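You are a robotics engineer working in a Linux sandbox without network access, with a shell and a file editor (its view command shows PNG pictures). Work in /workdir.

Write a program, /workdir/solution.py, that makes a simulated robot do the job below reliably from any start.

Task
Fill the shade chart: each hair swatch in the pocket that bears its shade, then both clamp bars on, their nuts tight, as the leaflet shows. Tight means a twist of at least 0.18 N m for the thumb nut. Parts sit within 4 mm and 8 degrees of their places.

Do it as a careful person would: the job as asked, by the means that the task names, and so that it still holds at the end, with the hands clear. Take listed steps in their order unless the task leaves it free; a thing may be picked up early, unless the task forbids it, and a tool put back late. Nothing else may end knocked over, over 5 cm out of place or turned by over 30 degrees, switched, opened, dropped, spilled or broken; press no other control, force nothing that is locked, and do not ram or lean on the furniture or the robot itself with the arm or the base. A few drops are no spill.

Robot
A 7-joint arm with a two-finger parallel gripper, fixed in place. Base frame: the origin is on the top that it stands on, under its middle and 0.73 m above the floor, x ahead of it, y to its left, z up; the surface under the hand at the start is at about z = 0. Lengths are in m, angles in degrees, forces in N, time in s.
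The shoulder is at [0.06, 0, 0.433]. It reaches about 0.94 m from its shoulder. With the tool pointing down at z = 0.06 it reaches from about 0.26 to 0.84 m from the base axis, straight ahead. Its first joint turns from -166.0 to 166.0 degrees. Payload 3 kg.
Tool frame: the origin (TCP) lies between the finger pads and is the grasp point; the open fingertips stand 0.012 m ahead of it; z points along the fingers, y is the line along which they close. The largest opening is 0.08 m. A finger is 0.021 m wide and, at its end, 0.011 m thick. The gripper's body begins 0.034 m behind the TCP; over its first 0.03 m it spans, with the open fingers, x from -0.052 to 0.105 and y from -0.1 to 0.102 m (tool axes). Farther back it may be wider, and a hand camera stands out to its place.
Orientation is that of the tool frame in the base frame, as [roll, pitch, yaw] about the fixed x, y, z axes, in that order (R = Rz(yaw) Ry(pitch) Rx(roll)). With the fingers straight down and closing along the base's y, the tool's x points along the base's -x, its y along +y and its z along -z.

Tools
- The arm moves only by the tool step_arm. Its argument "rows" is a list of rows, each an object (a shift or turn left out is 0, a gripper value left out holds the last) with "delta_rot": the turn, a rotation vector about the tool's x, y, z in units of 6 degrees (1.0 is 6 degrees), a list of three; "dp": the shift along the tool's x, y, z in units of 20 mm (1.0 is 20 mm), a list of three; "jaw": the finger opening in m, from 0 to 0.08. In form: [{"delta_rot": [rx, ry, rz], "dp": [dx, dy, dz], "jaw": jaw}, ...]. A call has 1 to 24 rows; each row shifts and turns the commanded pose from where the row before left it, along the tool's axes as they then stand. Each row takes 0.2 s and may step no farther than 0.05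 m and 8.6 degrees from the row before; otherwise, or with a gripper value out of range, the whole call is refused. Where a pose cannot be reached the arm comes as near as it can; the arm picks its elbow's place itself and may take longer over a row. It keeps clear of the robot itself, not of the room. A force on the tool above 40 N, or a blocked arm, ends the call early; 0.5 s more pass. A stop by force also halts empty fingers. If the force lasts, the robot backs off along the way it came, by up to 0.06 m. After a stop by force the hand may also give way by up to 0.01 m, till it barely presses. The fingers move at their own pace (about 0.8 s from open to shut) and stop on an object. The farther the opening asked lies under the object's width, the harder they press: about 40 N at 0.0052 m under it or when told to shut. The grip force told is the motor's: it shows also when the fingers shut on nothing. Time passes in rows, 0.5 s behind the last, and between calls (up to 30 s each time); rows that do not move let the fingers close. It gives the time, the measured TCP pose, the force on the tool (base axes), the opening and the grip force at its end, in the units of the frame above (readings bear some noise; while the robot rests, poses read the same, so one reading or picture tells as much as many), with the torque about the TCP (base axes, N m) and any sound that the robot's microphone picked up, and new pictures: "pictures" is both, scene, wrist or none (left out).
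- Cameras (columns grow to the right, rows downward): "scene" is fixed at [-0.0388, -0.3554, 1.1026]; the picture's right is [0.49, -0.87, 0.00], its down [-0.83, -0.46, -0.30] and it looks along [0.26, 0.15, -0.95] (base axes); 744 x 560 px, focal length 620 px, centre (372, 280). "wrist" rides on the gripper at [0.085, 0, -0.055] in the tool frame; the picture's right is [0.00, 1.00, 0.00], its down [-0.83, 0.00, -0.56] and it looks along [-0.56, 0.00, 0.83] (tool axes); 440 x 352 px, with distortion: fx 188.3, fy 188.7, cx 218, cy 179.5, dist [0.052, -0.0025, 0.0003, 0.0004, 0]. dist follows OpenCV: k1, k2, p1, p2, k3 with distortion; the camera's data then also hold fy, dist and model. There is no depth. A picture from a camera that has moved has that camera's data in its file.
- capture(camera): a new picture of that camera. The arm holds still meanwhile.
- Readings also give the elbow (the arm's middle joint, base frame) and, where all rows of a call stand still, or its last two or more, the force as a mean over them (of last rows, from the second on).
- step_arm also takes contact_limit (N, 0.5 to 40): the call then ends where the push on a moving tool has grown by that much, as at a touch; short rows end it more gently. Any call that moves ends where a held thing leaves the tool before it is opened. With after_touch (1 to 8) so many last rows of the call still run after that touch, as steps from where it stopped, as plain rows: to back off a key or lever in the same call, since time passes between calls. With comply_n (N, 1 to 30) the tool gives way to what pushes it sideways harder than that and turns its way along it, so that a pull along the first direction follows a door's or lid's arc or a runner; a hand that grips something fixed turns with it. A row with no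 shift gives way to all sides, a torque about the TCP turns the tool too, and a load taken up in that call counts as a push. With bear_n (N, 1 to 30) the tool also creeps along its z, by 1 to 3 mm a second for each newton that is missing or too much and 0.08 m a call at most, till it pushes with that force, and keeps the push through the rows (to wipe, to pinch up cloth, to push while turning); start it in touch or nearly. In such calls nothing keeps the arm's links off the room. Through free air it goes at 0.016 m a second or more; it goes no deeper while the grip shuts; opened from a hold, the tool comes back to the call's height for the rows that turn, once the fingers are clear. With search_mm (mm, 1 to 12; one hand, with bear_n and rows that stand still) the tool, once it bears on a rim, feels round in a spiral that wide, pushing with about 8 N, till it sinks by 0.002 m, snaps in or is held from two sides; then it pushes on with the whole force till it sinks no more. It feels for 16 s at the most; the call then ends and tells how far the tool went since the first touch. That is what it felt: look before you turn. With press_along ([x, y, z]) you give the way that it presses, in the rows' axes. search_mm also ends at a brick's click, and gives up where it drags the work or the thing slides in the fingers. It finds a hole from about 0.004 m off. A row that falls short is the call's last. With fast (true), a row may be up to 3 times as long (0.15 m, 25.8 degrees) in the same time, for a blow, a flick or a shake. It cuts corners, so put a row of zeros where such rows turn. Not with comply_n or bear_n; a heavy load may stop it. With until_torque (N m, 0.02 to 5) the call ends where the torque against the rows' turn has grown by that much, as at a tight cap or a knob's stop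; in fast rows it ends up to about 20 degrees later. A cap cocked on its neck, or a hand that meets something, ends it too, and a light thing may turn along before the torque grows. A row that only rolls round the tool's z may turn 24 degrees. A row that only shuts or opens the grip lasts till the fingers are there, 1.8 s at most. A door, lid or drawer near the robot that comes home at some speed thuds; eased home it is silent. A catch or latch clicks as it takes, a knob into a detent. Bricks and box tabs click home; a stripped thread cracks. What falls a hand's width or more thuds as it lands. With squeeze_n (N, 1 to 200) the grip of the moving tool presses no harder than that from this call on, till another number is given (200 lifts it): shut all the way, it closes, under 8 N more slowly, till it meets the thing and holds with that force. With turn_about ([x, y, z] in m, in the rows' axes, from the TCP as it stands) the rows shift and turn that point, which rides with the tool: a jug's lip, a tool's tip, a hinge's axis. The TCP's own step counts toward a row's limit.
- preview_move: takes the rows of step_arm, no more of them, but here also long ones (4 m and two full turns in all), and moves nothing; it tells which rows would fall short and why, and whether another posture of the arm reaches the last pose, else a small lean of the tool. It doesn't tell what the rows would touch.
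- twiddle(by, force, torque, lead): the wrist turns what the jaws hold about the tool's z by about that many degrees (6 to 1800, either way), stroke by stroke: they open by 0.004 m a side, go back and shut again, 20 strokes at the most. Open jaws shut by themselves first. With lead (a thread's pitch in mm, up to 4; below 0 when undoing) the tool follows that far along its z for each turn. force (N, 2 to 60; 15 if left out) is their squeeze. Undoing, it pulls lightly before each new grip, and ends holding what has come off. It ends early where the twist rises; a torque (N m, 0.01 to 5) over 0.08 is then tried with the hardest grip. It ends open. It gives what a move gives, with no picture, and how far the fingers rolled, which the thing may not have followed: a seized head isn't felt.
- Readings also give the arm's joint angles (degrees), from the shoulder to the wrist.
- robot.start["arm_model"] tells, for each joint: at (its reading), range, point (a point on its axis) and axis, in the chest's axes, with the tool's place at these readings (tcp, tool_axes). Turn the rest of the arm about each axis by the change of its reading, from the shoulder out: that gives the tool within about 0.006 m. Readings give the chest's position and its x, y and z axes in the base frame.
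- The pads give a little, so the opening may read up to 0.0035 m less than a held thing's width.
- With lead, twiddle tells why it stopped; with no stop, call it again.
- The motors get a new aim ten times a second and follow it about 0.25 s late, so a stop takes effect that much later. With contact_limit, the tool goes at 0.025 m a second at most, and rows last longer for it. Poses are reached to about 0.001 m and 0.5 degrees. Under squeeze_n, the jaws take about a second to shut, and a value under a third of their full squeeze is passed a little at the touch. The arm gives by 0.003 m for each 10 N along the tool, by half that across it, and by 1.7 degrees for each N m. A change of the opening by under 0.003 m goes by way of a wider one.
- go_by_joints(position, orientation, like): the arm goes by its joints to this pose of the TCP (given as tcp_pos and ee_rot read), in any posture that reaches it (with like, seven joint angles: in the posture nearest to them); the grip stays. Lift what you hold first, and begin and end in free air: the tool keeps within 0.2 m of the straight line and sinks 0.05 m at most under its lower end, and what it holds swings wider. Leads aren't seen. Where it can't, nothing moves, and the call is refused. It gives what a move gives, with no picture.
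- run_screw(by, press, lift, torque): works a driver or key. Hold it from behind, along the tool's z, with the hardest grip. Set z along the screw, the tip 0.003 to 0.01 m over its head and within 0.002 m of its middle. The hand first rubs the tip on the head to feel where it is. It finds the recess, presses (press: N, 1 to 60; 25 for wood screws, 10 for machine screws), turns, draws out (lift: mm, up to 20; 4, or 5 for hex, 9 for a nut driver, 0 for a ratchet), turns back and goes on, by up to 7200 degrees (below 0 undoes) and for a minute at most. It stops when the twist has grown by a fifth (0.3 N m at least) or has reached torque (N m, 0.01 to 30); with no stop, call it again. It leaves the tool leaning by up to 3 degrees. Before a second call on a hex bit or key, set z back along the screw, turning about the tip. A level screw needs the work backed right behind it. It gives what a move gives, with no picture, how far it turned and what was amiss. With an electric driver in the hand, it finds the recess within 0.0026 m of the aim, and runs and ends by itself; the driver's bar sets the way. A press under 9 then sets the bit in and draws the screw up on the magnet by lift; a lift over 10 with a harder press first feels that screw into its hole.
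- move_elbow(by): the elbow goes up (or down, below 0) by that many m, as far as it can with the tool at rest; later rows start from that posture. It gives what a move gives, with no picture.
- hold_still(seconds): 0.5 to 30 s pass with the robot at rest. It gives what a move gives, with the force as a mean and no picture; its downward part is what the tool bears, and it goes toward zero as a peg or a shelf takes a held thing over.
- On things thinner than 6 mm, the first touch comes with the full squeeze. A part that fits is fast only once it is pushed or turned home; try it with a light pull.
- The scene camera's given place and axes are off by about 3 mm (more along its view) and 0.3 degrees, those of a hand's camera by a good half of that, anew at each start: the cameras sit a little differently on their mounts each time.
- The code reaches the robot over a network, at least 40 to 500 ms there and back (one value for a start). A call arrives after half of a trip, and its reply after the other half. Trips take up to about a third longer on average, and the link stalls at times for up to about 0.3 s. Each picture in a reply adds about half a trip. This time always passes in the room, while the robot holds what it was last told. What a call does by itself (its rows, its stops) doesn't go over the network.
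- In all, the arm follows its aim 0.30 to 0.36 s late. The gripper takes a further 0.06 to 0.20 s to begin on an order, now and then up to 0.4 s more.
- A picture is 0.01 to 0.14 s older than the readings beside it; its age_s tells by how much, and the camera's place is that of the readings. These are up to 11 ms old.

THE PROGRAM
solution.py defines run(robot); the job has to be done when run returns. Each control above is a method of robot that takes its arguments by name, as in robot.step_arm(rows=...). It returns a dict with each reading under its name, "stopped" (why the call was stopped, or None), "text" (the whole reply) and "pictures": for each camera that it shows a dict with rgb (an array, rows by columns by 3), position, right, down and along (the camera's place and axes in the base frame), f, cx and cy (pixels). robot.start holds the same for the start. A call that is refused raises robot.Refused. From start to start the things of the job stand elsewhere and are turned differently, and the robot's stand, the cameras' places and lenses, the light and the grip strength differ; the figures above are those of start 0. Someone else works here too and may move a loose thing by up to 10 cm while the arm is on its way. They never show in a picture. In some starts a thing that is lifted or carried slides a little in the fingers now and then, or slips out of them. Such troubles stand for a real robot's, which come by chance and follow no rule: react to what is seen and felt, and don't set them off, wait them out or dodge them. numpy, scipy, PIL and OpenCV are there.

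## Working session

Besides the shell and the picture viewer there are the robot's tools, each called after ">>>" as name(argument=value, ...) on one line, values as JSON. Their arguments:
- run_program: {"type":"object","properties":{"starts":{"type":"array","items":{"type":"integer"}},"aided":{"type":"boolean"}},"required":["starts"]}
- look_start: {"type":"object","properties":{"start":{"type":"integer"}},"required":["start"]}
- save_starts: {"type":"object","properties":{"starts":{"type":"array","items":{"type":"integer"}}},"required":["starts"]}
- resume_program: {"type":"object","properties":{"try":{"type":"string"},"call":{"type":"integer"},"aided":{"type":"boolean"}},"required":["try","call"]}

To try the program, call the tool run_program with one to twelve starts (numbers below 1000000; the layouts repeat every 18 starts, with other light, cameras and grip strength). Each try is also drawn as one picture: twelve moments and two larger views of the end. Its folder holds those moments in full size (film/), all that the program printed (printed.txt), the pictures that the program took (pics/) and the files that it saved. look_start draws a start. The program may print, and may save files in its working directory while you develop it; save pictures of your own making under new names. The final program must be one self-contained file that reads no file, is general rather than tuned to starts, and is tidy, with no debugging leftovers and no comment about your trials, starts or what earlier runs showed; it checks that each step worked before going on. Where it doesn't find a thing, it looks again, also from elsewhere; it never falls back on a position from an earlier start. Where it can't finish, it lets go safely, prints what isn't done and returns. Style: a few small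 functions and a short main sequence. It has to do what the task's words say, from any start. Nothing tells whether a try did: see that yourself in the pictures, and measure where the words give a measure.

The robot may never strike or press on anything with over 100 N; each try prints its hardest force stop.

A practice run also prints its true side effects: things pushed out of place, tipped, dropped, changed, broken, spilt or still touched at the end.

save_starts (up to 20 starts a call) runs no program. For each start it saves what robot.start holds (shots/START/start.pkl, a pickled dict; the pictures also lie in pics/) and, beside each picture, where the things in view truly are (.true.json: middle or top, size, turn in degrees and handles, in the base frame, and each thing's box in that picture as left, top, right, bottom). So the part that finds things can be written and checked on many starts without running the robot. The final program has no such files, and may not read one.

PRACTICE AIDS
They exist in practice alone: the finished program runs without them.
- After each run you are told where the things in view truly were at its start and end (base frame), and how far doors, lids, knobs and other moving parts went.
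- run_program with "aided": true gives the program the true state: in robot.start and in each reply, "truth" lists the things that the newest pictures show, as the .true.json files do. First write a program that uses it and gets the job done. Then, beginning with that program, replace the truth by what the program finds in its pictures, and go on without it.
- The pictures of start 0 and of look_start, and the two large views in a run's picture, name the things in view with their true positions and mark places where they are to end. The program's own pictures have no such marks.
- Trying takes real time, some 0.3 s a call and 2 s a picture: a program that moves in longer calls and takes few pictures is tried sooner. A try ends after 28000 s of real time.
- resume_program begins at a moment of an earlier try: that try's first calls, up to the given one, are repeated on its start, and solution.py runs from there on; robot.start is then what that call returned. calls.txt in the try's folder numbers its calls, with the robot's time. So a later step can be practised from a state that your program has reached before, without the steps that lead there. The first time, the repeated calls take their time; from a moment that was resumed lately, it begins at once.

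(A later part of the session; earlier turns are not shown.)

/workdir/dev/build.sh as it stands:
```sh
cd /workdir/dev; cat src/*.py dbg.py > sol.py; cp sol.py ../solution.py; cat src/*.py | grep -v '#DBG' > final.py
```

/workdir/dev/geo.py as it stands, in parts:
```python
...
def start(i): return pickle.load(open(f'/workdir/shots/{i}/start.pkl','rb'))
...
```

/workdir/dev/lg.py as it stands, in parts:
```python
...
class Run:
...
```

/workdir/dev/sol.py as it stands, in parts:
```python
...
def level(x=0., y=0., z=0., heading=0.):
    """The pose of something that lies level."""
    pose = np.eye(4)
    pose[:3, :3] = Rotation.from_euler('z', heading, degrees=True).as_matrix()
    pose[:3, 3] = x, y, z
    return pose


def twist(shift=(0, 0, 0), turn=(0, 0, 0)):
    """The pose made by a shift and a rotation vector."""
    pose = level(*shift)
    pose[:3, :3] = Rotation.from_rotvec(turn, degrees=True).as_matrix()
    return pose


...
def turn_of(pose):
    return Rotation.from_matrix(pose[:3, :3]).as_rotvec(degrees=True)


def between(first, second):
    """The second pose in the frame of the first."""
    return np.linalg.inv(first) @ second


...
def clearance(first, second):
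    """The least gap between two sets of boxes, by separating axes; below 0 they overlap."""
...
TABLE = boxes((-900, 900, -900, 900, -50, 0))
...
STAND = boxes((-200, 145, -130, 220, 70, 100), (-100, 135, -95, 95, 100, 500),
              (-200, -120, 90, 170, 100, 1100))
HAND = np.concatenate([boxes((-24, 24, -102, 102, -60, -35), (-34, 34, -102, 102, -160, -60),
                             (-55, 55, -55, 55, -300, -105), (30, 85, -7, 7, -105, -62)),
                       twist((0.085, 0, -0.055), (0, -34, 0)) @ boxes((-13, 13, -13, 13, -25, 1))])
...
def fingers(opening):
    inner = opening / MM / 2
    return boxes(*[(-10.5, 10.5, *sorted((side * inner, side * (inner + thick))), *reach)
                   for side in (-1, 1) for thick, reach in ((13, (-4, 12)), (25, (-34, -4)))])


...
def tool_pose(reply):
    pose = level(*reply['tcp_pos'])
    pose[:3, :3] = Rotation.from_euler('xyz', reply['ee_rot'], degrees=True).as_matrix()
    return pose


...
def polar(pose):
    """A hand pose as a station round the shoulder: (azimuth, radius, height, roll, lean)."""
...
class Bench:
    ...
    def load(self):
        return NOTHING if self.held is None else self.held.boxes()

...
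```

>>> run_program(starts=[18,19,20,21,22,23,24,28,34,7], aided=true)

```text
start 18: the program crashed; ended at 463 s after 328 calls; force stops 0; side effects: none; picture: runs/021_start18/film.png
truly, at the start (base frame, m): black hair swatch middle [0.376, 0.142, 0.009], turned -85.0 degrees; brown hair swatch middle [0.427, -0.365, 0.009], turned -110.0 degrees; gold hair swatch middle [0.24, 0.251, 0.009], turned -122.0 degrees; cream hair swatch middle [0.117, -0.306, 0.009], turned -91.0 degrees; grey hair swatch middle [0.285, -0.54, 0.009], turned -79.0 degrees; orange hair swatch middle [0.4, 0.227, 0.009], turned -93.0 degrees; red hair swatch middle [0.064, -0.451, 0.009], turned -108.0 degrees; pink hair swatch middle [0.184, 0.129, 0.009], turned -81.0 degrees; purple hair swatch middle [0.253, -0.359, 0.009], turned -81.0 degrees; blue hair swatch middle [0.437, 0.305, 0.009], turned -97.0 degrees; teal hair swatch middle [0.136, 0.31, 0.009], turned -77.0 degrees; green hair swatch middle [0.2, -0.418, 0.009], turned -119.0 degrees; clamp bar middle [0.35, 0.107, 0.006], turned -3.0 degrees; clamp bar middle [0.279, -0.31, 0.006], turned -10.0 degrees; thumb nut middle [0.5, 0.17, 0.009], turned -96.0 degrees; thumb nut middle [0.353, -0.465, 0.009], turned -70.0 degrees
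truly, at the end (base frame, m): black hair swatch middle [0.353, 0.015, 0.019], turned -102.0 degrees; brown hair swatch middle [0.347, -0.023, 0.019], turned -100.0 degrees; gold hair swatch middle [0.339, -0.061, 0.019], turned -99.0 degrees; cream hair swatch middle [0.325, -0.136, 0.019], turned -100.0 degrees; grey hair swatch middle [0.319, -0.172, 0.019], turned -102.0 degrees; orange hair swatch middle [0.312, -0.21, 0.019], turned -100.0 degrees; red hair swatch middle [0.25, 0.033, 0.019], turned -101.0 degrees; pink hair swatch middle [0.261, 0.181, 0.009], turned -48.0 degrees; purple hair swatch middle [0.253, -0.359, 0.009], turned -81.0 degrees; blue hair swatch middle [0.437, 0.305, 0.009], turned -97.0 degrees; teal hair swatch middle [0.136, 0.31, 0.009], turned -77.0 degrees; green hair swatch middle [0.2, -0.418, 0.009], turned -119.0 degrees; clamp bar middle [0.35, 0.107, 0.006], turned -3.0 degrees; clamp bar middle [0.127, -0.421, 0.006], turned -51.0 degrees; thumb nut middle [0.5, 0.17, 0.009], turned -96.0 degrees; thumb nut middle [0.353, -0.465, 0.009], turned -70.0 degrees
swatch 8: there is no room to get there
centre), span, span, z))
               ~~~~~~^^^^^^^^^^^^^^^^^^^^^^^^^^^^^^^^^^^^^^^^^^^^^^^^^^^^^^
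  File "solution.py", line 256, in mosaic
    return (total / weights).astype(np.float32), weights > 1e-4
           ^^^^^^^^^^^^^^^^^^^^^^^^
AttributeError: 'float' object has no attribute 'astype'

Traceback (most recent call last):
  File "solution.py", line 1345, in run
    pickle.dump({'log': _S['log'], 'bench': b and {k: ([vars(p) for p in v] if isinstance(v, list) else v) for k, v in vars(b).items() if k not in ('arm', 'held', 'table')}}, open('log.pkl', 'wb'))
                                                        ~~~~^^^
TypeError: vars() argument must have __dict__ attribute

start 19: the program ran to its end; ended at 699 s after 329 calls; force stops 0; side effects: none; picture: runs/021_start19/film.png
truly, at the start (base frame, m): black hair swatch middle [0.364, 0.127, 0.009], turned -112.0 degrees; brown hair swatch middle [0.339, -0.362, 0.009], turned -85.0 degrees; gold hair swatch middle [0.185, 0.27, 0.009], turned -109.0 degrees; cream hair swatch middle [0.233, -0.333, 0.009], turned -123.0 degrees; grey hair swatch middle [0.332, -0.536, 0.009], turned -101.0 degrees; orange hair swatch middle [0.4, 0.227, 0.009], turned -93.0 degrees; pink hair swatch middle [0.243, 0.14, 0.009], turned -105.0 degrees; purple hair swatch middle [0.375, -0.464, 0.009], turned -111.0 degrees; blue hair swatch middle [0.528, 0.26, 0.009], turned -109.0 degrees; teal hair swatch middle [0.341, 0.34, 0.009], turned -120.0 degrees; green hair swatch middle [0.211, -0.46, 0.009], turned -64.0 degrees; clamp bar middle [0.356, 0.102, 0.006], turned -8.0 degrees; clamp bar middle [0.279, -0.31, 0.006], turned -10.0 degrees; thumb nut middle [0.479, 0.176, 0.009], turned -74.0 degrees; thumb nut middle [0.446, -0.427, 0.009], turned -112.0 degrees
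truly, at the end (base frame, m): pink hair swatch middle [0.254, 0.154, 0.009], turned -127.0 degrees; blue hair swatch middle [0.314, -0.331, 0.014], turned 171.0 degrees; teal hair swatch middle [0.423, 0.371, 0.009], turned -117.0 degrees; green hair swatch middle [0.211, -0.46, 0.009], turned -64.0 degrees; clamp bar middle [0.345, 0.048, 0.028], turned 150.0 degrees; clamp bar middle [0.279, -0.31, 0.006], turned -10.0 degrees; thumb nut middle [0.189, 0.147, 0.013], turned 60.0 degrees
swatch 5: it has slipped out of the fingers

start 20: the program ran to its end; ended at 607 s after 333 calls; force stops 0; side effects: none; picture: runs/021_start20/film.png
truly, at the start (base frame, m): black hair swatch middle [0.403, 0.076, 0.009], turned -104.0 degrees; brown hair swatch middle [0.321, -0.286, 0.009], turned -116.0 degrees; gold hair swatch middle [0.298, 0.25, 0.009], turned -102.0 degrees; cream hair swatch middle [0.116, -0.363, 0.009], turned -97.0 degrees; grey hair swatch middle [0.352, -0.5, 0.009], turned -79.0 degrees; orange hair swatch middle [0.395, 0.203, 0.009], turned -97.0 degrees; red hair swatch middle [0.141, -0.465, 0.009], turned -106.0 degrees; pink hair swatch middle [0.304, 0.184, 0.009], turned -136.0 degrees; purple hair swatch middle [0.265, -0.361, 0.009], turned -126.0 degrees; blue hair swatch middle [0.504, 0.302, 0.009], turned -85.0 degrees; teal hair swatch middle [0.16, 0.256, 0.009], turned -110.0 degrees; green hair swatch middle [0.177, -0.414, 0.009], turned -92.0 degrees; clamp bar middle [0.358, 0.119, 0.006], turned -10.0 degrees; clamp bar middle [0.279, -0.31, 0.006], turned -10.0 degrees; thumb nut middle [0.504, 0.186, 0.009], turned -104.0 degrees; thumb nut middle [0.429, -0.444, 0.009], turned -102.0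 degrees
truly, at the end (base frame, m): black hair swatch middle [0.353, 0.015, 0.019], turned -100.0 degrees; brown hair swatch middle [0.347, -0.022, 0.019], turned -103.0 degrees; gold hair swatch middle [0.339, -0.062, 0.019], turned -98.0 degrees; cream hair swatch middle [0.326, -0.135, 0.019], turned -101.0 degrees; grey hair swatch middle [0.319, -0.174, 0.019], turned -98.0 degrees; orange hair swatch middle [0.312, -0.209, 0.019], turned -103.0 degrees; red hair swatch middle [0.25, 0.034, 0.019], turned -101.0 degrees; pink hair swatch middle [0.304, 0.184, 0.009], turned -136.0 degrees; purple hair swatch middle [0.317, -0.037, 0.027], turned -101.0 degrees; blue hair swatch middle [0.477, 0.072, 0.007], turned -101.0 degrees; teal hair swatch middle [0.394, 0.087, 0.009], turned -87.0 degrees; green hair swatch middle [0.29, -0.282, 0.009], turned 92.0 degrees; clamp bar middle [0.358, 0.119, 0.006], turned -10.0 degrees; clamp bar middle [0.368, -0.008, 0.03], turned -3.0 degrees; thumb nut middle [0.242, -0.262, 0.013], turned -166.0 degrees; thumb nut middle [0.466, -0.102, 0.009], turned 26.0 degrees

start 21: the program ran to its end; ended at 747 s after 390 calls; force stops 0; side effects: none; picture: runs/021_start21/film.png
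truly, at the start (base frame, m): black hair swatch middle [0.452, 0.093, 0.009], turned -98.0 degrees; brown hair swatch middle [0.386, -0.397, 0.009], turned -84.0 degrees; cream hair swatch middle [0.088, -0.269, 0.009], turned -70.0 degrees; grey hair swatch middle [0.253, -0.521, 0.009], turned -65.0 degrees; orange hair swatch middle [0.47, 0.225, 0.009], turned -109.0 degrees; red hair swatch middle [0.086, -0.425, 0.009], turned -87.0 degrees; purple hair swatch middle [0.194, -0.33, 0.009], turned -137.0 degrees; blue hair swatch middle [0.431, 0.333, 0.009], turned -87.0 degrees; green hair swatch middle [0.189, -0.42, 0.009], turned -98.0 degrees; clamp bar middle [0.263, 0.125, 0.006], turned -1.0 degrees; clamp bar middle [0.279, -0.31, 0.006], turned -10.0 degrees; thumb nut middle [0.495, 0.147, 0.009], turned -71.0 degrees; thumb nut middle [0.483, -0.413, 0.009], turned -112.0 degrees; leaflet middle [0.593, -0.145, 0.133], turned -100.0 degrees
truly, at the end (base frame, m): black hair swatch middle [0.354, 0.016, 0.019], turned -103.0 degrees; brown hair swatch middle [0.346, -0.023, 0.019], turned -101.0 degrees; gold hair swatch middle [0.34, -0.06, 0.019], turned -101.0 degrees; cream hair swatch middle [0.326, -0.135, 0.019], turned -100.0 degrees; grey hair swatch middle [0.319, -0.172, 0.019], turned -102.0 degrees; orange hair swatch middle [0.312, -0.21, 0.019], turned -99.0 degrees; red hair swatch middle [0.313, -0.204, 0.035], turned -126.0 degrees; pink hair swatch middle [0.209, -0.276, 0.007], turned 83.0 degrees; purple hair swatch middle [0.439, -0.231, 0.009], turned 173.0 degrees; blue hair swatch middle [0.442, -0.072, 0.016], turned -75.0 degrees; teal hair swatch middle [0.305, -0.161, 0.031], turned -90.0 degrees; green hair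 swatch middle [0.189, -0.42, 0.009], turned -98.0 degrees; clamp bar middle [0.263, 0.13, 0.006], turned -1.0 degrees; clamp bar middle [0.341, 0.108, 0.006], turned 1.0 degrees; thumb nut middle [0.397, -0.149, 0.019], turned 140.0 degrees; thumb nut middle [0.359, -0.005, 0.025], turned -24.0 degrees
swatch 6: it has slipped out of the fingers

start 22: the program ran to its end; ended at 553 s after 313 calls; force stops 0; side effects: none; picture: runs/021_start22/film.png
truly, at the start (base frame, m): black hair swatch middle [0.432, 0.143, 0.009], turned -117.0 degrees; brown hair swatch middle [0.328, -0.355, 0.009], turned -77.0 degrees; gold hair swatch middle [0.179, 0.251, 0.009], turned -91.0 degrees; cream hair swatch middle [0.128, -0.262, 0.009], turned -83.0 degrees; grey hair swatch middle [0.331, -0.538, 0.009], turned -69.0 degrees; orange hair swatch middle [0.489, 0.168, 0.009], turned -118.0 degrees; red hair swatch middle [0.235, -0.508, 0.009], turned -93.0 degrees; pink hair swatch middle [0.308, 0.148, 0.009], turned -100.0 degrees; purple hair swatch middle [0.286, -0.446, 0.009], turned -101.0 degrees; blue hair swatch middle [0.409, 0.248, 0.009], turned -134.0 degrees; teal hair swatch middle [0.305, 0.342, 0.009], turned -102.0 degrees; green hair swatch middle [0.17, -0.411, 0.009], turned -57.0 degrees; clamp bar middle [0.307, 0.111, 0.006], turned -18.0 degrees; clamp bar middle [0.279, -0.31, 0.006], turned -10.0 degrees; thumb nut middle [0.484, 0.096, 0.009], turned -139.0 degrees; thumb nut middle [0.423, -0.403, 0.009], turned -113.0 degrees
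truly, at the end (base frame, m): black hair swatch middle [0.354, 0.015, 0.019], turned -100.0 degrees; brown hair swatch middle [0.347, -0.023, 0.019], turned -101.0 degrees; gold hair swatch middle [0.34, -0.06, 0.019], turned -100.0 degrees; orange hair swatch middle [0.489, 0.168, 0.009], turned -118.0 degrees; purple hair swatch middle [0.352, -0.031, 0.031], turned 168.0 degrees; blue hair swatch middle [0.429, -0.068, 0.013], turned 80.0 degrees; teal hair swatch middle [0.305, 0.342, 0.009], turned -102.0 degrees; clamp bar middle [0.37, -0.026, 0.041], turned -23.0 degrees; clamp bar middle [0.279, -0.31, 0.006], turned -10.0 degrees

start 23: the program ran to its end; ended at 587 s after 331 calls; force stops 0; side effects: none; picture: runs/021_start23/film.png
truly, at the start (base frame, m): black hair swatch middle [0.43, 0.132, 0.009], turned -114.0 degrees; brown hair swatch middle [0.326, -0.375, 0.009], turned -104.0 degrees; gold hair swatch middle [0.252, 0.259, 0.009], turned -110.0 degrees; cream hair swatch middle [0.158, -0.325, 0.009], turned -91.0 degrees; grey hair swatch middle [0.282, -0.512, 0.009], turned -128.0 degrees; orange hair swatch middle [0.391, 0.228, 0.009], turned -99.0 degrees; red hair swatch middle [0.049, -0.448, 0.009], turned -90.0 degrees; pink hair swatch middle [0.306, 0.159, 0.009], turned -114.0 degrees; purple hair swatch middle [0.377, -0.468, 0.009], turned -122.0 degrees; blue hair swatch middle [0.481, 0.255, 0.009], turned -102.0 degrees; teal hair swatch middle [0.187, 0.332, 0.009], turned -88.0 degrees; green hair swatch middle [0.191, -0.432, 0.009], turned -111.0 degrees; clamp bar middle [0.358, 0.119, 0.006], turned -10.0 degrees; clamp bar middle [0.279, -0.31, 0.006], turned -10.0 degrees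; thumb nut middle [0.534, 0.142, 0.009], turned -100.0 degrees; thumb nut middle [0.438, -0.435, 0.009], turned -112.0 degrees
truly, at the end (base frame, m): black hair swatch middle [0.353, 0.013, 0.019], turned -98.0 degrees; brown hair swatch middle [0.347, -0.023, 0.019], turned -101.0 degrees; gold hair swatch middle [0.34, -0.06, 0.019], turned -100.0 degrees; cream hair swatch middle [0.326, -0.136, 0.019], turned -99.0 degrees; grey hair swatch middle [0.319, -0.173, 0.019], turned -100.0 degrees; orange hair swatch middle [0.312, -0.21, 0.019], turned -100.0 degrees; pink hair swatch middle [0.304, 0.16, 0.009], turned -114.0 degrees; purple hair swatch middle [0.302, 0.015, 0.019], turned -4.0 degrees; blue hair swatch middle [0.357, 0.145, 0.017], turned -33.0 degrees; teal hair swatch middle [0.365, -0.296, 0.009], turned -120.0 degrees; green hair swatch middle [0.191, -0.432, 0.009], turned -111.0 degrees; clamp bar middle [0.358, 0.119, 0.006], turned -10.0 degrees; clamp bar middle [0.353, -0.214, 0.035], turned 36.0 degrees; thumb nut middle [0.33, 0.004, 0.031], turned -162.0 degrees; thumb nut middle [0.299, -0.149, 0.031], turned 49.0 degrees

start 24: the program ran to its end; ended at 603 s after 341 calls; force stops 0; side effects: none; picture: runs/021_start24/film.png
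truly, at the start (base frame, m): black hair swatch middle [0.48, 0.224, 0.009], turned -125.0 degrees; brown hair swatch middle [0.292, -0.278, 0.009], turned -126.0 degrees; cream hair swatch middle [0.151, -0.249, 0.009], turned -133.0 degrees; grey hair swatch middle [0.407, -0.438, 0.009], turned -102.0 degrees; orange hair swatch middle [0.397, 0.269, 0.009], turned -89.0 degrees; red hair swatch middle [0.2, -0.446, 0.009], turned -133.0 degrees; pink hair swatch middle [0.282, 0.258, 0.009], turned -86.0 degrees; purple hair swatch middle [0.259, -0.394, 0.009], turned -87.0 degrees; blue hair swatch middle [0.486, 0.304, 0.009], turned -117.0 degrees; teal hair swatch middle [0.155, 0.369, 0.009], turned -98.0 degrees; green hair swatch middle [0.034, -0.305, 0.009], turned -57.0 degrees; clamp bar middle [0.349, 0.181, 0.006], turned -2.0 degrees; clamp bar middle [0.28, -0.239, 0.006], turned -10.0 degrees; thumb nut middle [0.554, 0.259, 0.009], turned -77.0 degrees; thumb nut middle [0.371, -0.347, 0.009], turned -67.0 degrees
truly, at the end (base frame, m): black hair swatch middle [0.353, 0.085, 0.019], turned -100.0 degrees; brown hair swatch middle [0.347, 0.047, 0.019], turned -100.0 degrees; gold hair swatch middle [0.34, 0.01, 0.019], turned -101.0 degrees; cream hair swatch middle [0.326, -0.064, 0.019], turned -101.0 degrees; grey hair swatch middle [0.338, 0.04, 0.031], turned -141.0 degrees; orange hair swatch middle [0.27, 0.166, 0.014], turned -92.0 degrees; red hair swatch middle [0.326, -0.145, 0.025], turned -37.0 degrees; pink hair swatch middle [0.211, -0.201, 0.009], turned -106.0 degrees; purple hair swatch middle [0.283, 0.08, 0.027], turned 53.0 degrees; blue hair swatch middle [0.486, 0.304, 0.009], turned -117.0 degrees; teal hair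 swatch middle [0.155, 0.369, 0.009], turned -98.0 degrees; green hair swatch middle [0.034, -0.305, 0.009], turned -57.0 degrees; clamp bar middle [0.297, 0.06, 0.031], turned 52.0 degrees; clamp bar middle [0.28, -0.239, 0.006], turned -10.0 degrees; thumb nut middle [0.309, -0.073, 0.031], turned -115.0 degrees; thumb nut middle [0.427, 0.021, 0.019], turned -5.0 degrees
swatch 2: the fingers closed to 0 mm
swatch 2: it has slipped out of the fingers

start 28: the program crashed; ended at 705 s after 496 calls; force stops 0; side effects: none; picture: runs/021_start28/film.png
truly, at the start (base frame, m): black hair swatch middle [0.458, 0.123, 0.009], turned -106.0 degrees; brown hair swatch middle [0.318, -0.363, 0.009], turned -94.0 degrees; gold hair swatch middle [0.207, 0.181, 0.009], turned -103.0 degrees; cream hair swatch middle [0.093, -0.331, 0.009], turned -69.0 degrees; grey hair swatch middle [0.293, -0.517, 0.009], turned -122.0 degrees; orange hair swatch middle [0.478, 0.246, 0.009], turned -92.0 degrees; red hair swatch middle [0.16, -0.484, 0.009], turned -97.0 degrees; pink hair swatch middle [0.311, 0.193, 0.009], turned -121.0 degrees; purple hair swatch middle [0.231, -0.331, 0.009], turned -115.0 degrees; blue hair swatch middle [0.411, 0.289, 0.009], turned -98.0 degrees; green hair swatch middle [0.177, -0.414, 0.009], turned -92.0 degrees; clamp bar middle [0.358, 0.119, 0.006], turned -10.0 degrees; clamp bar middle [0.28, -0.31, 0.006], turned -10.0 degrees; thumb nut middle [0.517, 0.16, 0.009], turned -107.0 degrees; thumb nut middle [0.396, -0.426, 0.009], turned -97.0 degrees; leaflet middle [0.593, -0.145, 0.133], turned -100.0 degrees
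truly, at the end (base frame, m): black hair swatch middle [0.354, 0.015, 0.019], turned -100.0 degrees; brown hair swatch middle [0.346, -0.022, 0.019], turned -101.0 degrees; gold hair swatch middle [0.34, -0.059, 0.019], turned -103.0 degrees; cream hair swatch middle [0.326, -0.136, 0.019], turned -98.0 degrees; grey hair swatch middle [0.319, -0.173, 0.019], turned -98.0 degrees; orange hair swatch middle [0.312, -0.21, 0.019], turned -100.0 degrees; red hair swatch middle [0.25, 0.033, 0.019], turned -100.0 degrees; pink hair swatch middle [0.243, -0.004, 0.019], turned -101.0 degrees; purple hair swatch middle [0.369, -0.196, 0.029], turned -102.0 degrees; blue hair swatch middle [0.288, -0.161, 0.031], turned -64.0 degrees; teal hair swatch middle [0.146, 0.293, 0.009], turned -116.0 degrees; green hair swatch middle [0.293, -0.282, 0.015], turned -152.0 degrees; clamp bar middle [0.358, 0.119, 0.006], turned -11.0 degrees; clamp bar middle [0.31, 0.121, 0.022], turned -55.0 degrees; thumb nut middle [0.319, 0.046, 0.023], turned -117.0 degrees; thumb nut middle [0.335, -0.107, 0.019], turned 43.0 degrees
swatch 3: there is no room to get there
swatch 4: there is no room to get there
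swatch 5: there is no room to get there
swatch 6: there is no room to get there
swatch 3: there is no room to get there
swatch 4: there is no room to get there
Traceback (most recent call last):
  File "solution.py", line 1345, in run
    pickle.dump({'log': _S['log'], 'bench': b and {k: ([vars(p) for p in v] if isinstance(v, list) else v) for k, v in vars(b).items() if k not in ('arm', 'held', 'table')}}, open('log.pkl', 'wb'))
                                                        ~~~~^^^
TypeError: vars() argument must have __dict__ attribute

start 34: the program ran to its end; ended at 730 s after 361 calls; force stops 0; side effects: none; picture: runs/021_start34/film.png
truly, at the start (base frame, m): black hair swatch middle [0.237, 0.416, 0.009], turned -49.0 degrees; brown hair swatch middle [0.498, -0.018, 0.009], turned -84.0 degrees; gold hair swatch middle [-0.08, 0.296, 0.009], turned -60.0 degrees; cream hair swatch middle [0.308, -0.164, 0.009], turned -26.0 degrees; grey hair swatch middle [0.608, -0.144, 0.009], turned -33.0 degrees; orange hair swatch middle [0.099, 0.421, 0.009], turned -47.0 degrees; red hair swatch middle [0.429, -0.267, 0.009], turned -82.0 degrees; pink hair swatch middle [0.032, 0.293, 0.009], turned -64.0 degrees; purple hair swatch middle [0.526, -0.106, 0.009], turned -56.0 degrees; blue hair swatch middle [0.093, 0.532, 0.009], turned -66.0 degrees; teal hair swatch middle [-0.026, 0.44, 0.009], turned -27.0 degrees; green hair swatch middle [0.4, -0.197, 0.009], turned -80.0 degrees; clamp bar middle [0.169, 0.337, 0.006], turned 35.0 degrees; clamp bar middle [0.417, -0.021, 0.006], turned 35.0 degrees; thumb nut middle [0.215, 0.487, 0.009], turned -76.0 degrees; thumb nut middle [0.59, -0.022, 0.009], turned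 -18.0 degrees
truly, at the end (base frame, m): black hair swatch middle [0.24, 0.26, 0.019], turned -54.0 degrees; brown hair swatch middle [0.262, 0.229, 0.019], turned -54.0 degrees; gold hair swatch middle [0.283, 0.197, 0.019], turned -55.0 degrees; cream hair swatch middle [0.326, 0.134, 0.019], turned -55.0 degrees; grey hair swatch middle [0.348, 0.104, 0.019], turned -55.0 degrees; orange hair swatch middle [0.369, 0.072, 0.019], turned -56.0 degrees; red hair swatch middle [0.395, 0.11, 0.027], turned 34.0 degrees; pink hair swatch middle [0.032, 0.293, 0.009], turned -64.0 degrees; purple hair swatch middle [0.356, 0.055, 0.031], turned -48.0 degrees; blue hair swatch middle [0.274, 0.108, 0.028], turned -76.0 degrees; green hair swatch middle [0.4, -0.197, 0.009], turned -80.0 degrees; clamp bar middle [0.344, 0.169, 0.024], turned 6.0 degrees; clamp bar middle [0.417, -0.021, 0.006], turned 35.0 degrees; thumb nut middle [0.393, 0.315, 0.013], turned -145.0 degrees; thumb nut middle [0.371, 0.016, 0.019], turned -27.0 degrees
swatch 2: the fingers closed to 0 mm

start 7: the program ran to its end; ended at 720 s after 397 calls; force stops 0; side effects: none; picture: runs/021_start7/film.png
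truly, at the start (base frame, m): black hair swatch middle [0.39, 0.161, 0.009], turned -83.0 degrees; brown hair swatch middle [0.32, -0.359, 0.009], turned -106.0 degrees; cream hair swatch middle [0.144, -0.244, 0.009], turned -104.0 degrees; grey hair swatch middle [0.264, -0.536, 0.009], turned -83.0 degrees; orange hair swatch middle [0.456, 0.241, 0.009], turned -119.0 degrees; red hair swatch middle [0.113, -0.463, 0.009], turned -122.0 degrees; pink hair swatch middle [0.219, 0.189, 0.009], turned -118.0 degrees; purple hair swatch middle [0.282, -0.42, 0.009], turned -120.0 degrees; blue hair swatch middle [0.423, 0.327, 0.009], turned -72.0 degrees; teal hair swatch middle [0.237, 0.303, 0.009], turned -127.0 degrees; green hair swatch middle [0.089, -0.365, 0.009], turned -58.0 degrees; clamp bar middle [0.351, 0.107, 0.006], turned -7.0 degrees; clamp bar middle [0.279, -0.31, 0.006], turned -10.0 degrees; thumb nut middle [0.521, 0.144, 0.009], turned -96.0 degrees; thumb nut middle [0.388, -0.454, 0.009], turned -135.0 degrees
truly, at the end (base frame, m): black hair swatch middle [0.354, 0.015, 0.019], turned -101.0 degrees; brown hair swatch middle [0.346, -0.024, 0.019], turned -99.0 degrees; gold hair swatch middle [0.339, -0.06, 0.019], turned -100.0 degrees; cream hair swatch middle [0.326, -0.136, 0.019], turned -98.0 degrees; grey hair swatch middle [0.319, -0.171, 0.019], turned -103.0 degrees; orange hair swatch middle [0.313, -0.21, 0.019], turned -100.0 degrees; red hair swatch middle [0.25, 0.033, 0.019], turned -100.0 degrees; pink hair swatch middle [0.243, -0.004, 0.019], turned -100.0 degrees; purple hair swatch middle [0.29, 0.075, 0.019], turned -140.0 degrees; blue hair swatch middle [0.469, -0.206, 0.007], turned 169.0 degrees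; teal hair swatch middle [0.251, -0.166, 0.025], turned -47.0 degrees; green hair swatch middle [0.288, 0.028, 0.037], turned -106.0 degrees; clamp bar middle [0.385, -0.079, 0.031], turned 21.0 degrees; clamp bar middle [0.239, -0.148, 0.034], turned -28.0 degrees; thumb nut middle [0.419, 0.051, 0.019], turned 160.0 degrees
swatch 2: the fingers closed to 0 mm
```

```bash
cd /workdir/runs; for s in 18 28; do echo "=== $s"; n=$(grep -n -m1 'no room' 021_start$s/log.txt | cut -d: -f1); sed -n "$((n-28)),$((n+14))p" 021_start$s/log.txt | cut -c1-200 | sed 's/would fall short//; s/(1 is at the shoulder)//; s/another posture of the arm reaches the last pose/AP/' | awk '!(/PREVIEW/ && ++c>9)'; done; head -c 600 021_start18/calls.txt;  ls 021_start18 | head; ls 021_start18/pics | wc -l
```

```text
=== 18
[ 175  354.7] ===== swatch 8
[ 176  354.7] go 0 5 2 [ 36.17   0.24   0.1  -26.8   15.  ]
[ 177  357.1] seen swatch [212.16 133.55] 9.125 0.8367 ('pink hair swatch', array([0.5, 0.1]), np.float64(0.1))
[ 177  357.1] move swatch 27 True
[ 178  357.1] go 0 28 3 [ 41.27   0.2    0.05 147.85 -15.  ]
[ 184  373.8] gripped 0.0168
[ 185  373.8] go 2 7 2 [ 42.     0.3    0.05 180.   -14.9 ]
[ 188  382.9] ===== swatch 8
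[ 189  382.9] PREVIEW : row 13, 14, 15 (row 13: joint 6, 7 at its end ; short by 0.007 m and 17.0 degrees; AP)
[ 190  382.9] PREVIEW : row 14, 15, 16, 17 (row 14: joint 6, 7 at its end ; short by 0.002 m and 3.0 degrees; AP)
[ 191  382.9] PREVIEW : row 14, 15, 16, 17 (row 14: joint 6, 7 at its end ; short by 0.004 m and 7.0 degrees; AP)
[ 192  382.9] PREVIEW : row 14, 15, 16, 17 (row 14: joint 6, 7 at its end ; short by 0.02 m and 14.0 degrees; AP)
[ 193  382.9] PREVIEW : row 17, 18, 19 (row 17: joint 6, 7 at its end ; short by 0.011 m and 5.0 degrees; AP)
[ 194  382.9] PREVIEW : row 15, 16, 17, 18, 19, 20 (row 15: joint 6, 7 at its end ; short by 0.011 m and 12.0 degrees; another posture of the arm reaches the last
[ 195  382.9] PREVIEW : row 19, 20, 21 (row 19: joint 6, 7 at its end ; short by 0.01 m and 5.0 degrees; AP)
[ 196  382.9] PREVIEW : row 15, 16, 17, 18, 19, 20, 21 (row 15: joint 6, 7 at its end ; short by 0.002 m and 8.0 degrees; another posture of the arm reaches the l
[ 197  382.9] PREVIEW : row 16, 17, 18, 19, 20 (row 16: joint 6, 7 at its end ; short by 0.001 m and 5.0 degrees; AP
[ 208  382.9] SETBACK swatch 8 there is no room to get there
[ 208  382.9] ===== swatch 8
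=== 28
[  75  152.2] go 3 3 2 [-5.29  0.33  0.09 -5.14 19.8 ]
[  76  154.6] sits 0.9386 0.9386
[  76  154.6] ===== swatch 3
[  77  154.6] go 0 9 2 [ 37.45   0.27   0.1  -52.32  15.  ]
[  78  157.6] seen swatch [233.62 175.53] -13.5 0.9044 ('gold hair swatch', array([-0.8,  0.7]), np.float64(-0.5))
[  78  157.6] move swatch 39 True
[  79  157.6] go 0 28 3 [ 54.85   0.23   0.04 111.65 -30.  ]
[  85  173.1] gripped 0.0266
[  86  173.1] PREVIEW : row 9, 10, 11, 12, 13 (row 9: joint 5, 6 at its end ; short by 0.004 m and 7.0 degrees; AP)
[  87  173.1] PREVIEW : row 4, 5, 6, 7, 8, 9, 10, 11, 12 (row 4: joint 5, 6 at its end ; short by 0.006 m and 2.0 degrees; another posture of the arm reaches the 
[  88  173.1] PREVIEW : row 4, 5, 6, 7, 8, 9, 10, 11, 12 (row 4: joint 5, 6 at its end ; short by 0.018 m and 5.0 degrees; another posture of the arm reaches the 
[  89  173.1] PREVIEW : row 4, 5, 6, 7, 8, 9, 10, 11, 12 (row 4: joint 5, 6 at its end ; short by 0.04 m and 8.0 degrees; another posture of the arm reaches the l
[  90  173.1] PREVIEW : row 13, 14, 15, 16 (row 13: joint 5, 6 at its end ; short by 0.015 m and 8.0 degrees; AP)
[  91  173.1] PREVIEW : row 12, 13, 14, 15, 16, 17 (row 12: joint 5, 6 at its end ; short by 0.054 m and 9.0 degrees; another posture of the arm reaches the last 
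[  92  173.1] PREVIEW : row 14, 15, 16, 17 (row 14: joint 5, 6 at its end ; short by 0.015 m and 8.0 degrees; AP)
[  93  173.1] PREVIEW : row 13, 14, 15, 16, 17, 18 (row 13: joint 5, 6 at its end ; short by 0.054 m and 9.0 degrees; another posture of the arm reaches the last 
[  94  173.1] PREVIEW : row 6, 7, 8, 9, 14, 15, 16, 17, 18 (row 6: joint 5, 6 at its end ; short by 0.058 m and 6.0 degrees; another posture of the arm reaches th
[ 105  173.1] SETBACK swatch 3 there is no room to get there
[ 105  173.1] ===== swatch 4
1 1.8 s step_arm
2 2.1 s preview_move
3 6.2 s step_arm
4 6.5 s preview_move
5 9.2 s step_arm
6 9.6 s preview_move
7 12.3 s step_arm
8 12.6 s preview_move
9 15.3 s step_arm
10 15.6 s preview_move
11 18.3 s step_arm
12 18.6 s preview_move
13 21.3 s step_arm
14 23.8 s preview_move
15 27.6 s step_arm
16 28.0 s preview_move
17 31.9 s step_arm
18 32.3 s preview_move
19 36.2 s step_arm
20 36.6 s preview_move
21 38.6 s step_arm
22 39.0 s preview_move
23 41.0 s step_arm
24 41.5 s preview_move
25 45.3 s step_arm
26 57.1 s preview_move
27 61.4 s step_arm
28 62.7 s preview_move
29 68.4 s step_arm
30 69.7 calls.txt
film
film.png
log.txt
pics
printed.txt
solution.py
100
```

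```bash
cd /workdir/dev; sed -i 's/\[vars(p) for p in v\]/[vars(p) if isinstance(p, Part) else p for p in v]/' dbg.py; sh build.sh; cat > q4.py <<'E'
from lg import *
from sol import *
st=pickle.load(open('/workdir/shots/0/start.pkl','rb'));m=st['arm_model']
def fk(q):
    T=level(*st['chest position'])
    for a,p,ax,qq in zip(m['at'],m['point'],m['axis'],q):
        T=T@level(*p)@twist(turn=np.array(ax)*(qq-a))@level(*-np.array(p))
    E=level(*m['tcp']);E[:3,:3]=np.array(m['tool_axes']).T
    return T@E
if __name__=='__main__':
  print([k for k in st])
  for name,n in (('020_start18',182),('020_start28',85)):
    R=Run(name);r=R.by[n][3];q=np.array(r['joint angles']);p=tool_pose(r)
    e=between(fk(q),p);print(e[:3,3]*1e3,turn_of(e))
    for goal in ([q[0],0,0,150,0,30,0],[q[0],0,0,150,0,30,q[4]+q[6]],[q[0],20,0,130,0,30,q[4]+q[6]],[q[0],-10,0,140,0,50,-90]):
        print(goal,polar(fk(goal)))
        for s in np.linspace(0,1,9):
            P=fk(q+s*(np.array(goal)-q));whole=P@np.concatenate([HAND,fingers(.03)])
            print('   ',polar(P).round(2),'tilt',round(np.degrees(np.arccos(-P[2,2]))),'stand %.3f leaflet %.3f table %.3f'%(clearance(whole,STAND),clearance(whole,R.bench['leaflet']),clearance(whole,TABLE)))
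E
python q4.py
```

```text
['stopped', 'text', 'clock', 'tcp_pos', 'ee_rot', 'wrist_force', 'ft_torque', 'finger_gap', 'gripper_force', 'joint angles', 'elbow', 'chest position', 'chest axes', 'pictures', 'arm_model']
[ 0.07  0.31 -0.15] [0.06 0.   0.14]
[np.float64(32.7), 0, 0, 150, 0, 30, 0] [32.69  0.43  0.25  0.01  0.01]
    [ 41.63   0.2    0.03 148.77 -30.  ] tilt 30 stand 0.048 leaflet 0.202 table 0.014
    [ 45.9    0.28   0.04 125.33 -17.9 ] tilt 18 stand 0.083 leaflet 0.234 table 0.020
    [ 44.93   0.36   0.05 106.82  -8.42] tilt 10 stand 0.096 leaflet 0.050 table 0.039
    [42.04  0.42  0.09 89.94 -2.27] tilt 9 stand 0.197 leaflet 0.050 table 0.068
    [38.59  0.46  0.12 73.06  0.45] tilt 13 stand 0.422 leaflet 0.050 table 0.104
    [35.33  0.48  0.16 55.48  0.37] tilt 15 stand 0.440 leaflet 0.050 table 0.141
    [32.86  0.48  0.2  37.27 -1.  ] tilt 13 stand 0.444 leaflet 0.050 table 0.177
    [31.76  0.46  0.23 18.81 -1.63] tilt 8 stand 0.451 leaflet 0.050 table 0.209
    [32.69  0.43  0.25  0.01  0.01] tilt 0 stand 0.462 leaflet 0.050 table 0.239
[np.float64(32.7), 0, 0, 150, 0, 30, np.float64(-164.3)] [ 32.69   0.43   0.25 164.31  -0.01]
    [ 41.63   0.2    0.03 148.77 -30.  ] tilt 30 stand 0.048 leaflet 0.202 table 0.014
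    [ 45.9    0.28   0.04 144.99 -16.59] tilt 18 stand 0.091 leaflet 0.219 table 0.017
    [ 44.93   0.36   0.05 147.97  -3.4 ] tilt 10 stand 0.141 leaflet 0.050 table 0.038
    [ 42.04   0.42   0.09 152.11   6.99] tilt 9 stand 0.183 leaflet 0.050 table 0.069
    [ 38.59   0.46   0.12 155.32  12.99] tilt 13 stand 0.429 leaflet 0.050 table 0.107
    [ 35.33   0.48   0.16 157.67  14.44] tilt 15 stand 0.450 leaflet 0.050 table 0.144
    [ 32.86   0.48   0.2  159.94  11.77] tilt 13 stand 0.470 leaflet 0.050 table 0.178
    [ 31.76   0.46   0.23 162.39   6.17] tilt 8 stand 0.484 leaflet 0.050 table 0.209
    [ 32.69   0.43   0.25 164.31  -0.01] tilt 0 stand 0.485 leaflet 0.050 table 0.239
[np.float64(32.7), 20, 0, 130, 0, 30, np.float64(-164.3)] [ 32.69   0.54   0.2  164.31  -0.01]
    [ 41.63   0.2    0.03 148.77 -30.  ] tilt 30 stand 0.048 leaflet 0.202 table 0.014
    [ 45.26   0.29   0.02 145.85 -16.53] tilt 18 stand 0.090 leaflet 0.209 table 0.005
    [ 43.99   0.37   0.03 149.26  -3.3 ] tilt 9 stand 0.180 leaflet 0.050 table 0.013
    [ 41.02   0.44   0.05 153.52   7.12] tilt 9 stand 0.436 leaflet 0.050 table 0.035
    [ 37.68   0.5    0.08 156.58  13.15] tilt 13 stand 0.466 leaflet 0.050 table 0.066
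    [ 34.65   0.53   0.11 158.61  14.62] tilt 15 stand 0.050 leaflet 0.050 table 0.097
    [ 32.49   0.55   0.15 160.47  11.93] tilt 14 stand 0.050 leaflet 0.050 table 0.128
    [ 31.7    0.55   0.18 162.52   6.26] tilt 9 stand 0.050 leaflet 0.050 table 0.159
    [ 32.69   0.54   0.2  164.31  -0.01] tilt 0 stand 0.050 leaflet 0.050 table 0.191
[np.float64(32.7), -10, 0, 140, 0, 50, -90] [32.69  0.46  0.37 90.01  0.  ]
    [ 41.63   0.2    0.03 148.77 -30.  ] tilt 30 stand 0.048 leaflet 0.202 table 0.014
    [ 43.51   0.31   0.04 139.   -12.92] tilt 14 stand 0.117 leaflet 0.211 table 0.019
    [ 41.04   0.4    0.07 133.93   2.24] tilt 8 stand 0.153 leaflet 0.050 table 0.050
    [ 37.38   0.47   0.12 128.99  14.17] tilt 17 stand 0.412 leaflet 0.050 table 0.098
    [ 33.68   0.52   0.18 122.61  21.58] tilt 23 stand 0.427 leaflet 0.050 table 0.157
    [ 30.61   0.53   0.23 114.7   23.68] tilt 25 stand 0.448 leaflet 0.050 table 0.216
    [ 28.88   0.52   0.29 105.96  20.39] tilt 21 stand 0.469 leaflet 0.050 table 0.268
    [29.31  0.5   0.33 97.44 12.26] tilt 13 stand 0.484 leaflet 0.050 table 0.313
    [32.69  0.46  0.37 90.01  0.  ] tilt 0 stand 0.464 leaflet 0.050 table 0.356
[-0.35 -0.11  0.04] [ 0.04 -0.05 -0.05]
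[np.float64(25.7), 0, 0, 150, 0, 30, 0] [25.69  0.43  0.25  0.01  0.01]
    [ 54.     0.23   0.02 111.17 -29.85] tilt 30 stand 0.021 leaflet 0.233 table 0.003
    [ 47.52   0.3    0.02 101.16 -18.25] tilt 18 stand 0.052 leaflet 0.242 table 0.009
    [41.7   0.36  0.04 89.83 -8.98] tilt 9 stand 0.089 leaflet 0.216 table 0.028
    [36.57  0.41  0.07 77.42 -2.68] tilt 6 stand 0.207 leaflet 0.144 table 0.057
    [32.21  0.44  0.11 63.84  0.54] tilt 9 stand 0.455 leaflet 0.149 table 0.092
    [28.7   0.46  0.15 49.03  1.15] tilt 11 stand 0.462 leaflet 0.090 table 0.130
    [26.25  0.46  0.18 33.19  0.24] tilt 10 stand 0.472 leaflet 0.096 table 0.168
    [25.14  0.45  0.22 16.77 -0.62] tilt 7 stand 0.485 leaflet 0.102 table 0.204
    [25.69  0.43  0.25  0.01  0.01] tilt 0 stand 0.496 leaflet 0.116 table 0.239
[np.float64(25.7), 0, 0, 150, 0, 30, np.float64(-144.5)] [ 25.69   0.43   0.25 144.51  -0.  ]
    [ 54.     0.23   0.02 111.17 -29.85] tilt 30 stand 0.021 leaflet 0.233 table 0.003
    [ 47.52   0.3    0.02 118.35 -17.63] tilt 18 stand 0.076 leaflet 0.235 table 0.007
    [ 41.7    0.36   0.04 125.73  -6.25] tilt 9 stand 0.132 leaflet 0.202 table 0.027
    [ 36.57   0.41   0.07 131.86   2.83] tilt 6 stand 0.167 leaflet 0.176 table 0.057
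    [ 32.21   0.44   0.11 136.22   8.61] tilt 9 stand 0.441 leaflet 0.152 table 0.094
    [ 28.7    0.46   0.15 139.12  10.8 ] tilt 11 stand 0.462 leaflet 0.141 table 0.133
    [ 26.25   0.46   0.18 141.25   9.6 ] tilt 10 stand 0.482 leaflet 0.142 table 0.169
    [ 25.14   0.45   0.22 143.08   5.6 ] tilt 7 stand 0.498 leaflet 0.151 table 0.204
    [ 25.69   0.43   0.25 144.51  -0.  ] tilt 0 stand 0.508 leaflet 0.166 table 0.239
[np.float64(25.7), 20, 0, 130, 0, 30, np.float64(-144.5)] [ 25.69   0.54   0.2  144.51  -0.  ]
    [ 54.     0.23   0.02 111.17 -29.85] tilt 30 stand 0.021 leaflet 0.233 table 0.003
    [ 46.91   0.3    0.01 119.08 -17.56] tilt 18 stand 0.082 leaflet 0.225 table -0.006
    [ 40.82   0.37   0.02 126.81  -6.14] tilt 9 stand 0.175 leaflet 0.181 table 0.002
    [ 35.66   0.43   0.04 133.     2.99] tilt 6 stand 0.445 leaflet 0.144 table 0.023
    [ 31.41   0.48   0.07 137.21   8.78] tilt 9 stand 0.050 leaflet 0.107 table 0.052
    [ 28.14   0.51   0.1  139.83  10.98] tilt 11 stand 0.050 leaflet 0.085 table 0.085
    [ 25.98   0.53   0.13 141.61   9.76] tilt 10 stand 0.050 leaflet 0.073 table 0.119
    [ 25.11   0.54   0.17 143.14   5.69] tilt 7 stand 0.050 leaflet 0.070 table 0.154
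    [ 25.69   0.54   0.2  144.51  -0.  ] tilt 0 stand 0.050 leaflet 0.072 table 0.191
[np.float64(25.7), -10, 0, 140, 0, 50, -90] [25.69  0.46  0.37 90.01  0.  ]
    [ 54.     0.23   0.02 111.17 -29.85] tilt 30 stand 0.021 leaflet 0.233 table 0.003
    [ 44.64   0.32   0.02 115.24 -14.09] tilt 14 stand 0.086 leaflet 0.227 table 0.008
    [ 37.51   0.39   0.05 116.93  -0.5 ] tilt 6 stand 0.154 leaflet 0.198 table 0.038
    [ 31.89   0.46   0.1  116.05  10.03] tilt 12 stand 0.431 leaflet 0.174 table 0.084
    [ 27.51   0.5    0.16 112.72  16.63] tilt 18 stand 0.458 leaflet 0.160 table 0.140
    [ 24.39   0.51   0.22 107.55  18.8 ] tilt 20 stand 0.485 leaflet 0.158 table 0.199
    [ 22.78   0.51   0.27 101.42  16.5 ] tilt 17 stand 0.507 leaflet 0.161 table 0.255
    [23.07  0.49  0.32 95.3  10.06] tilt 10 stand 0.520 leaflet 0.050 table 0.306
    [25.69  0.46  0.37 90.01  0.  ] tilt 0 stand 0.489 leaflet 0.050 table 0.356
```

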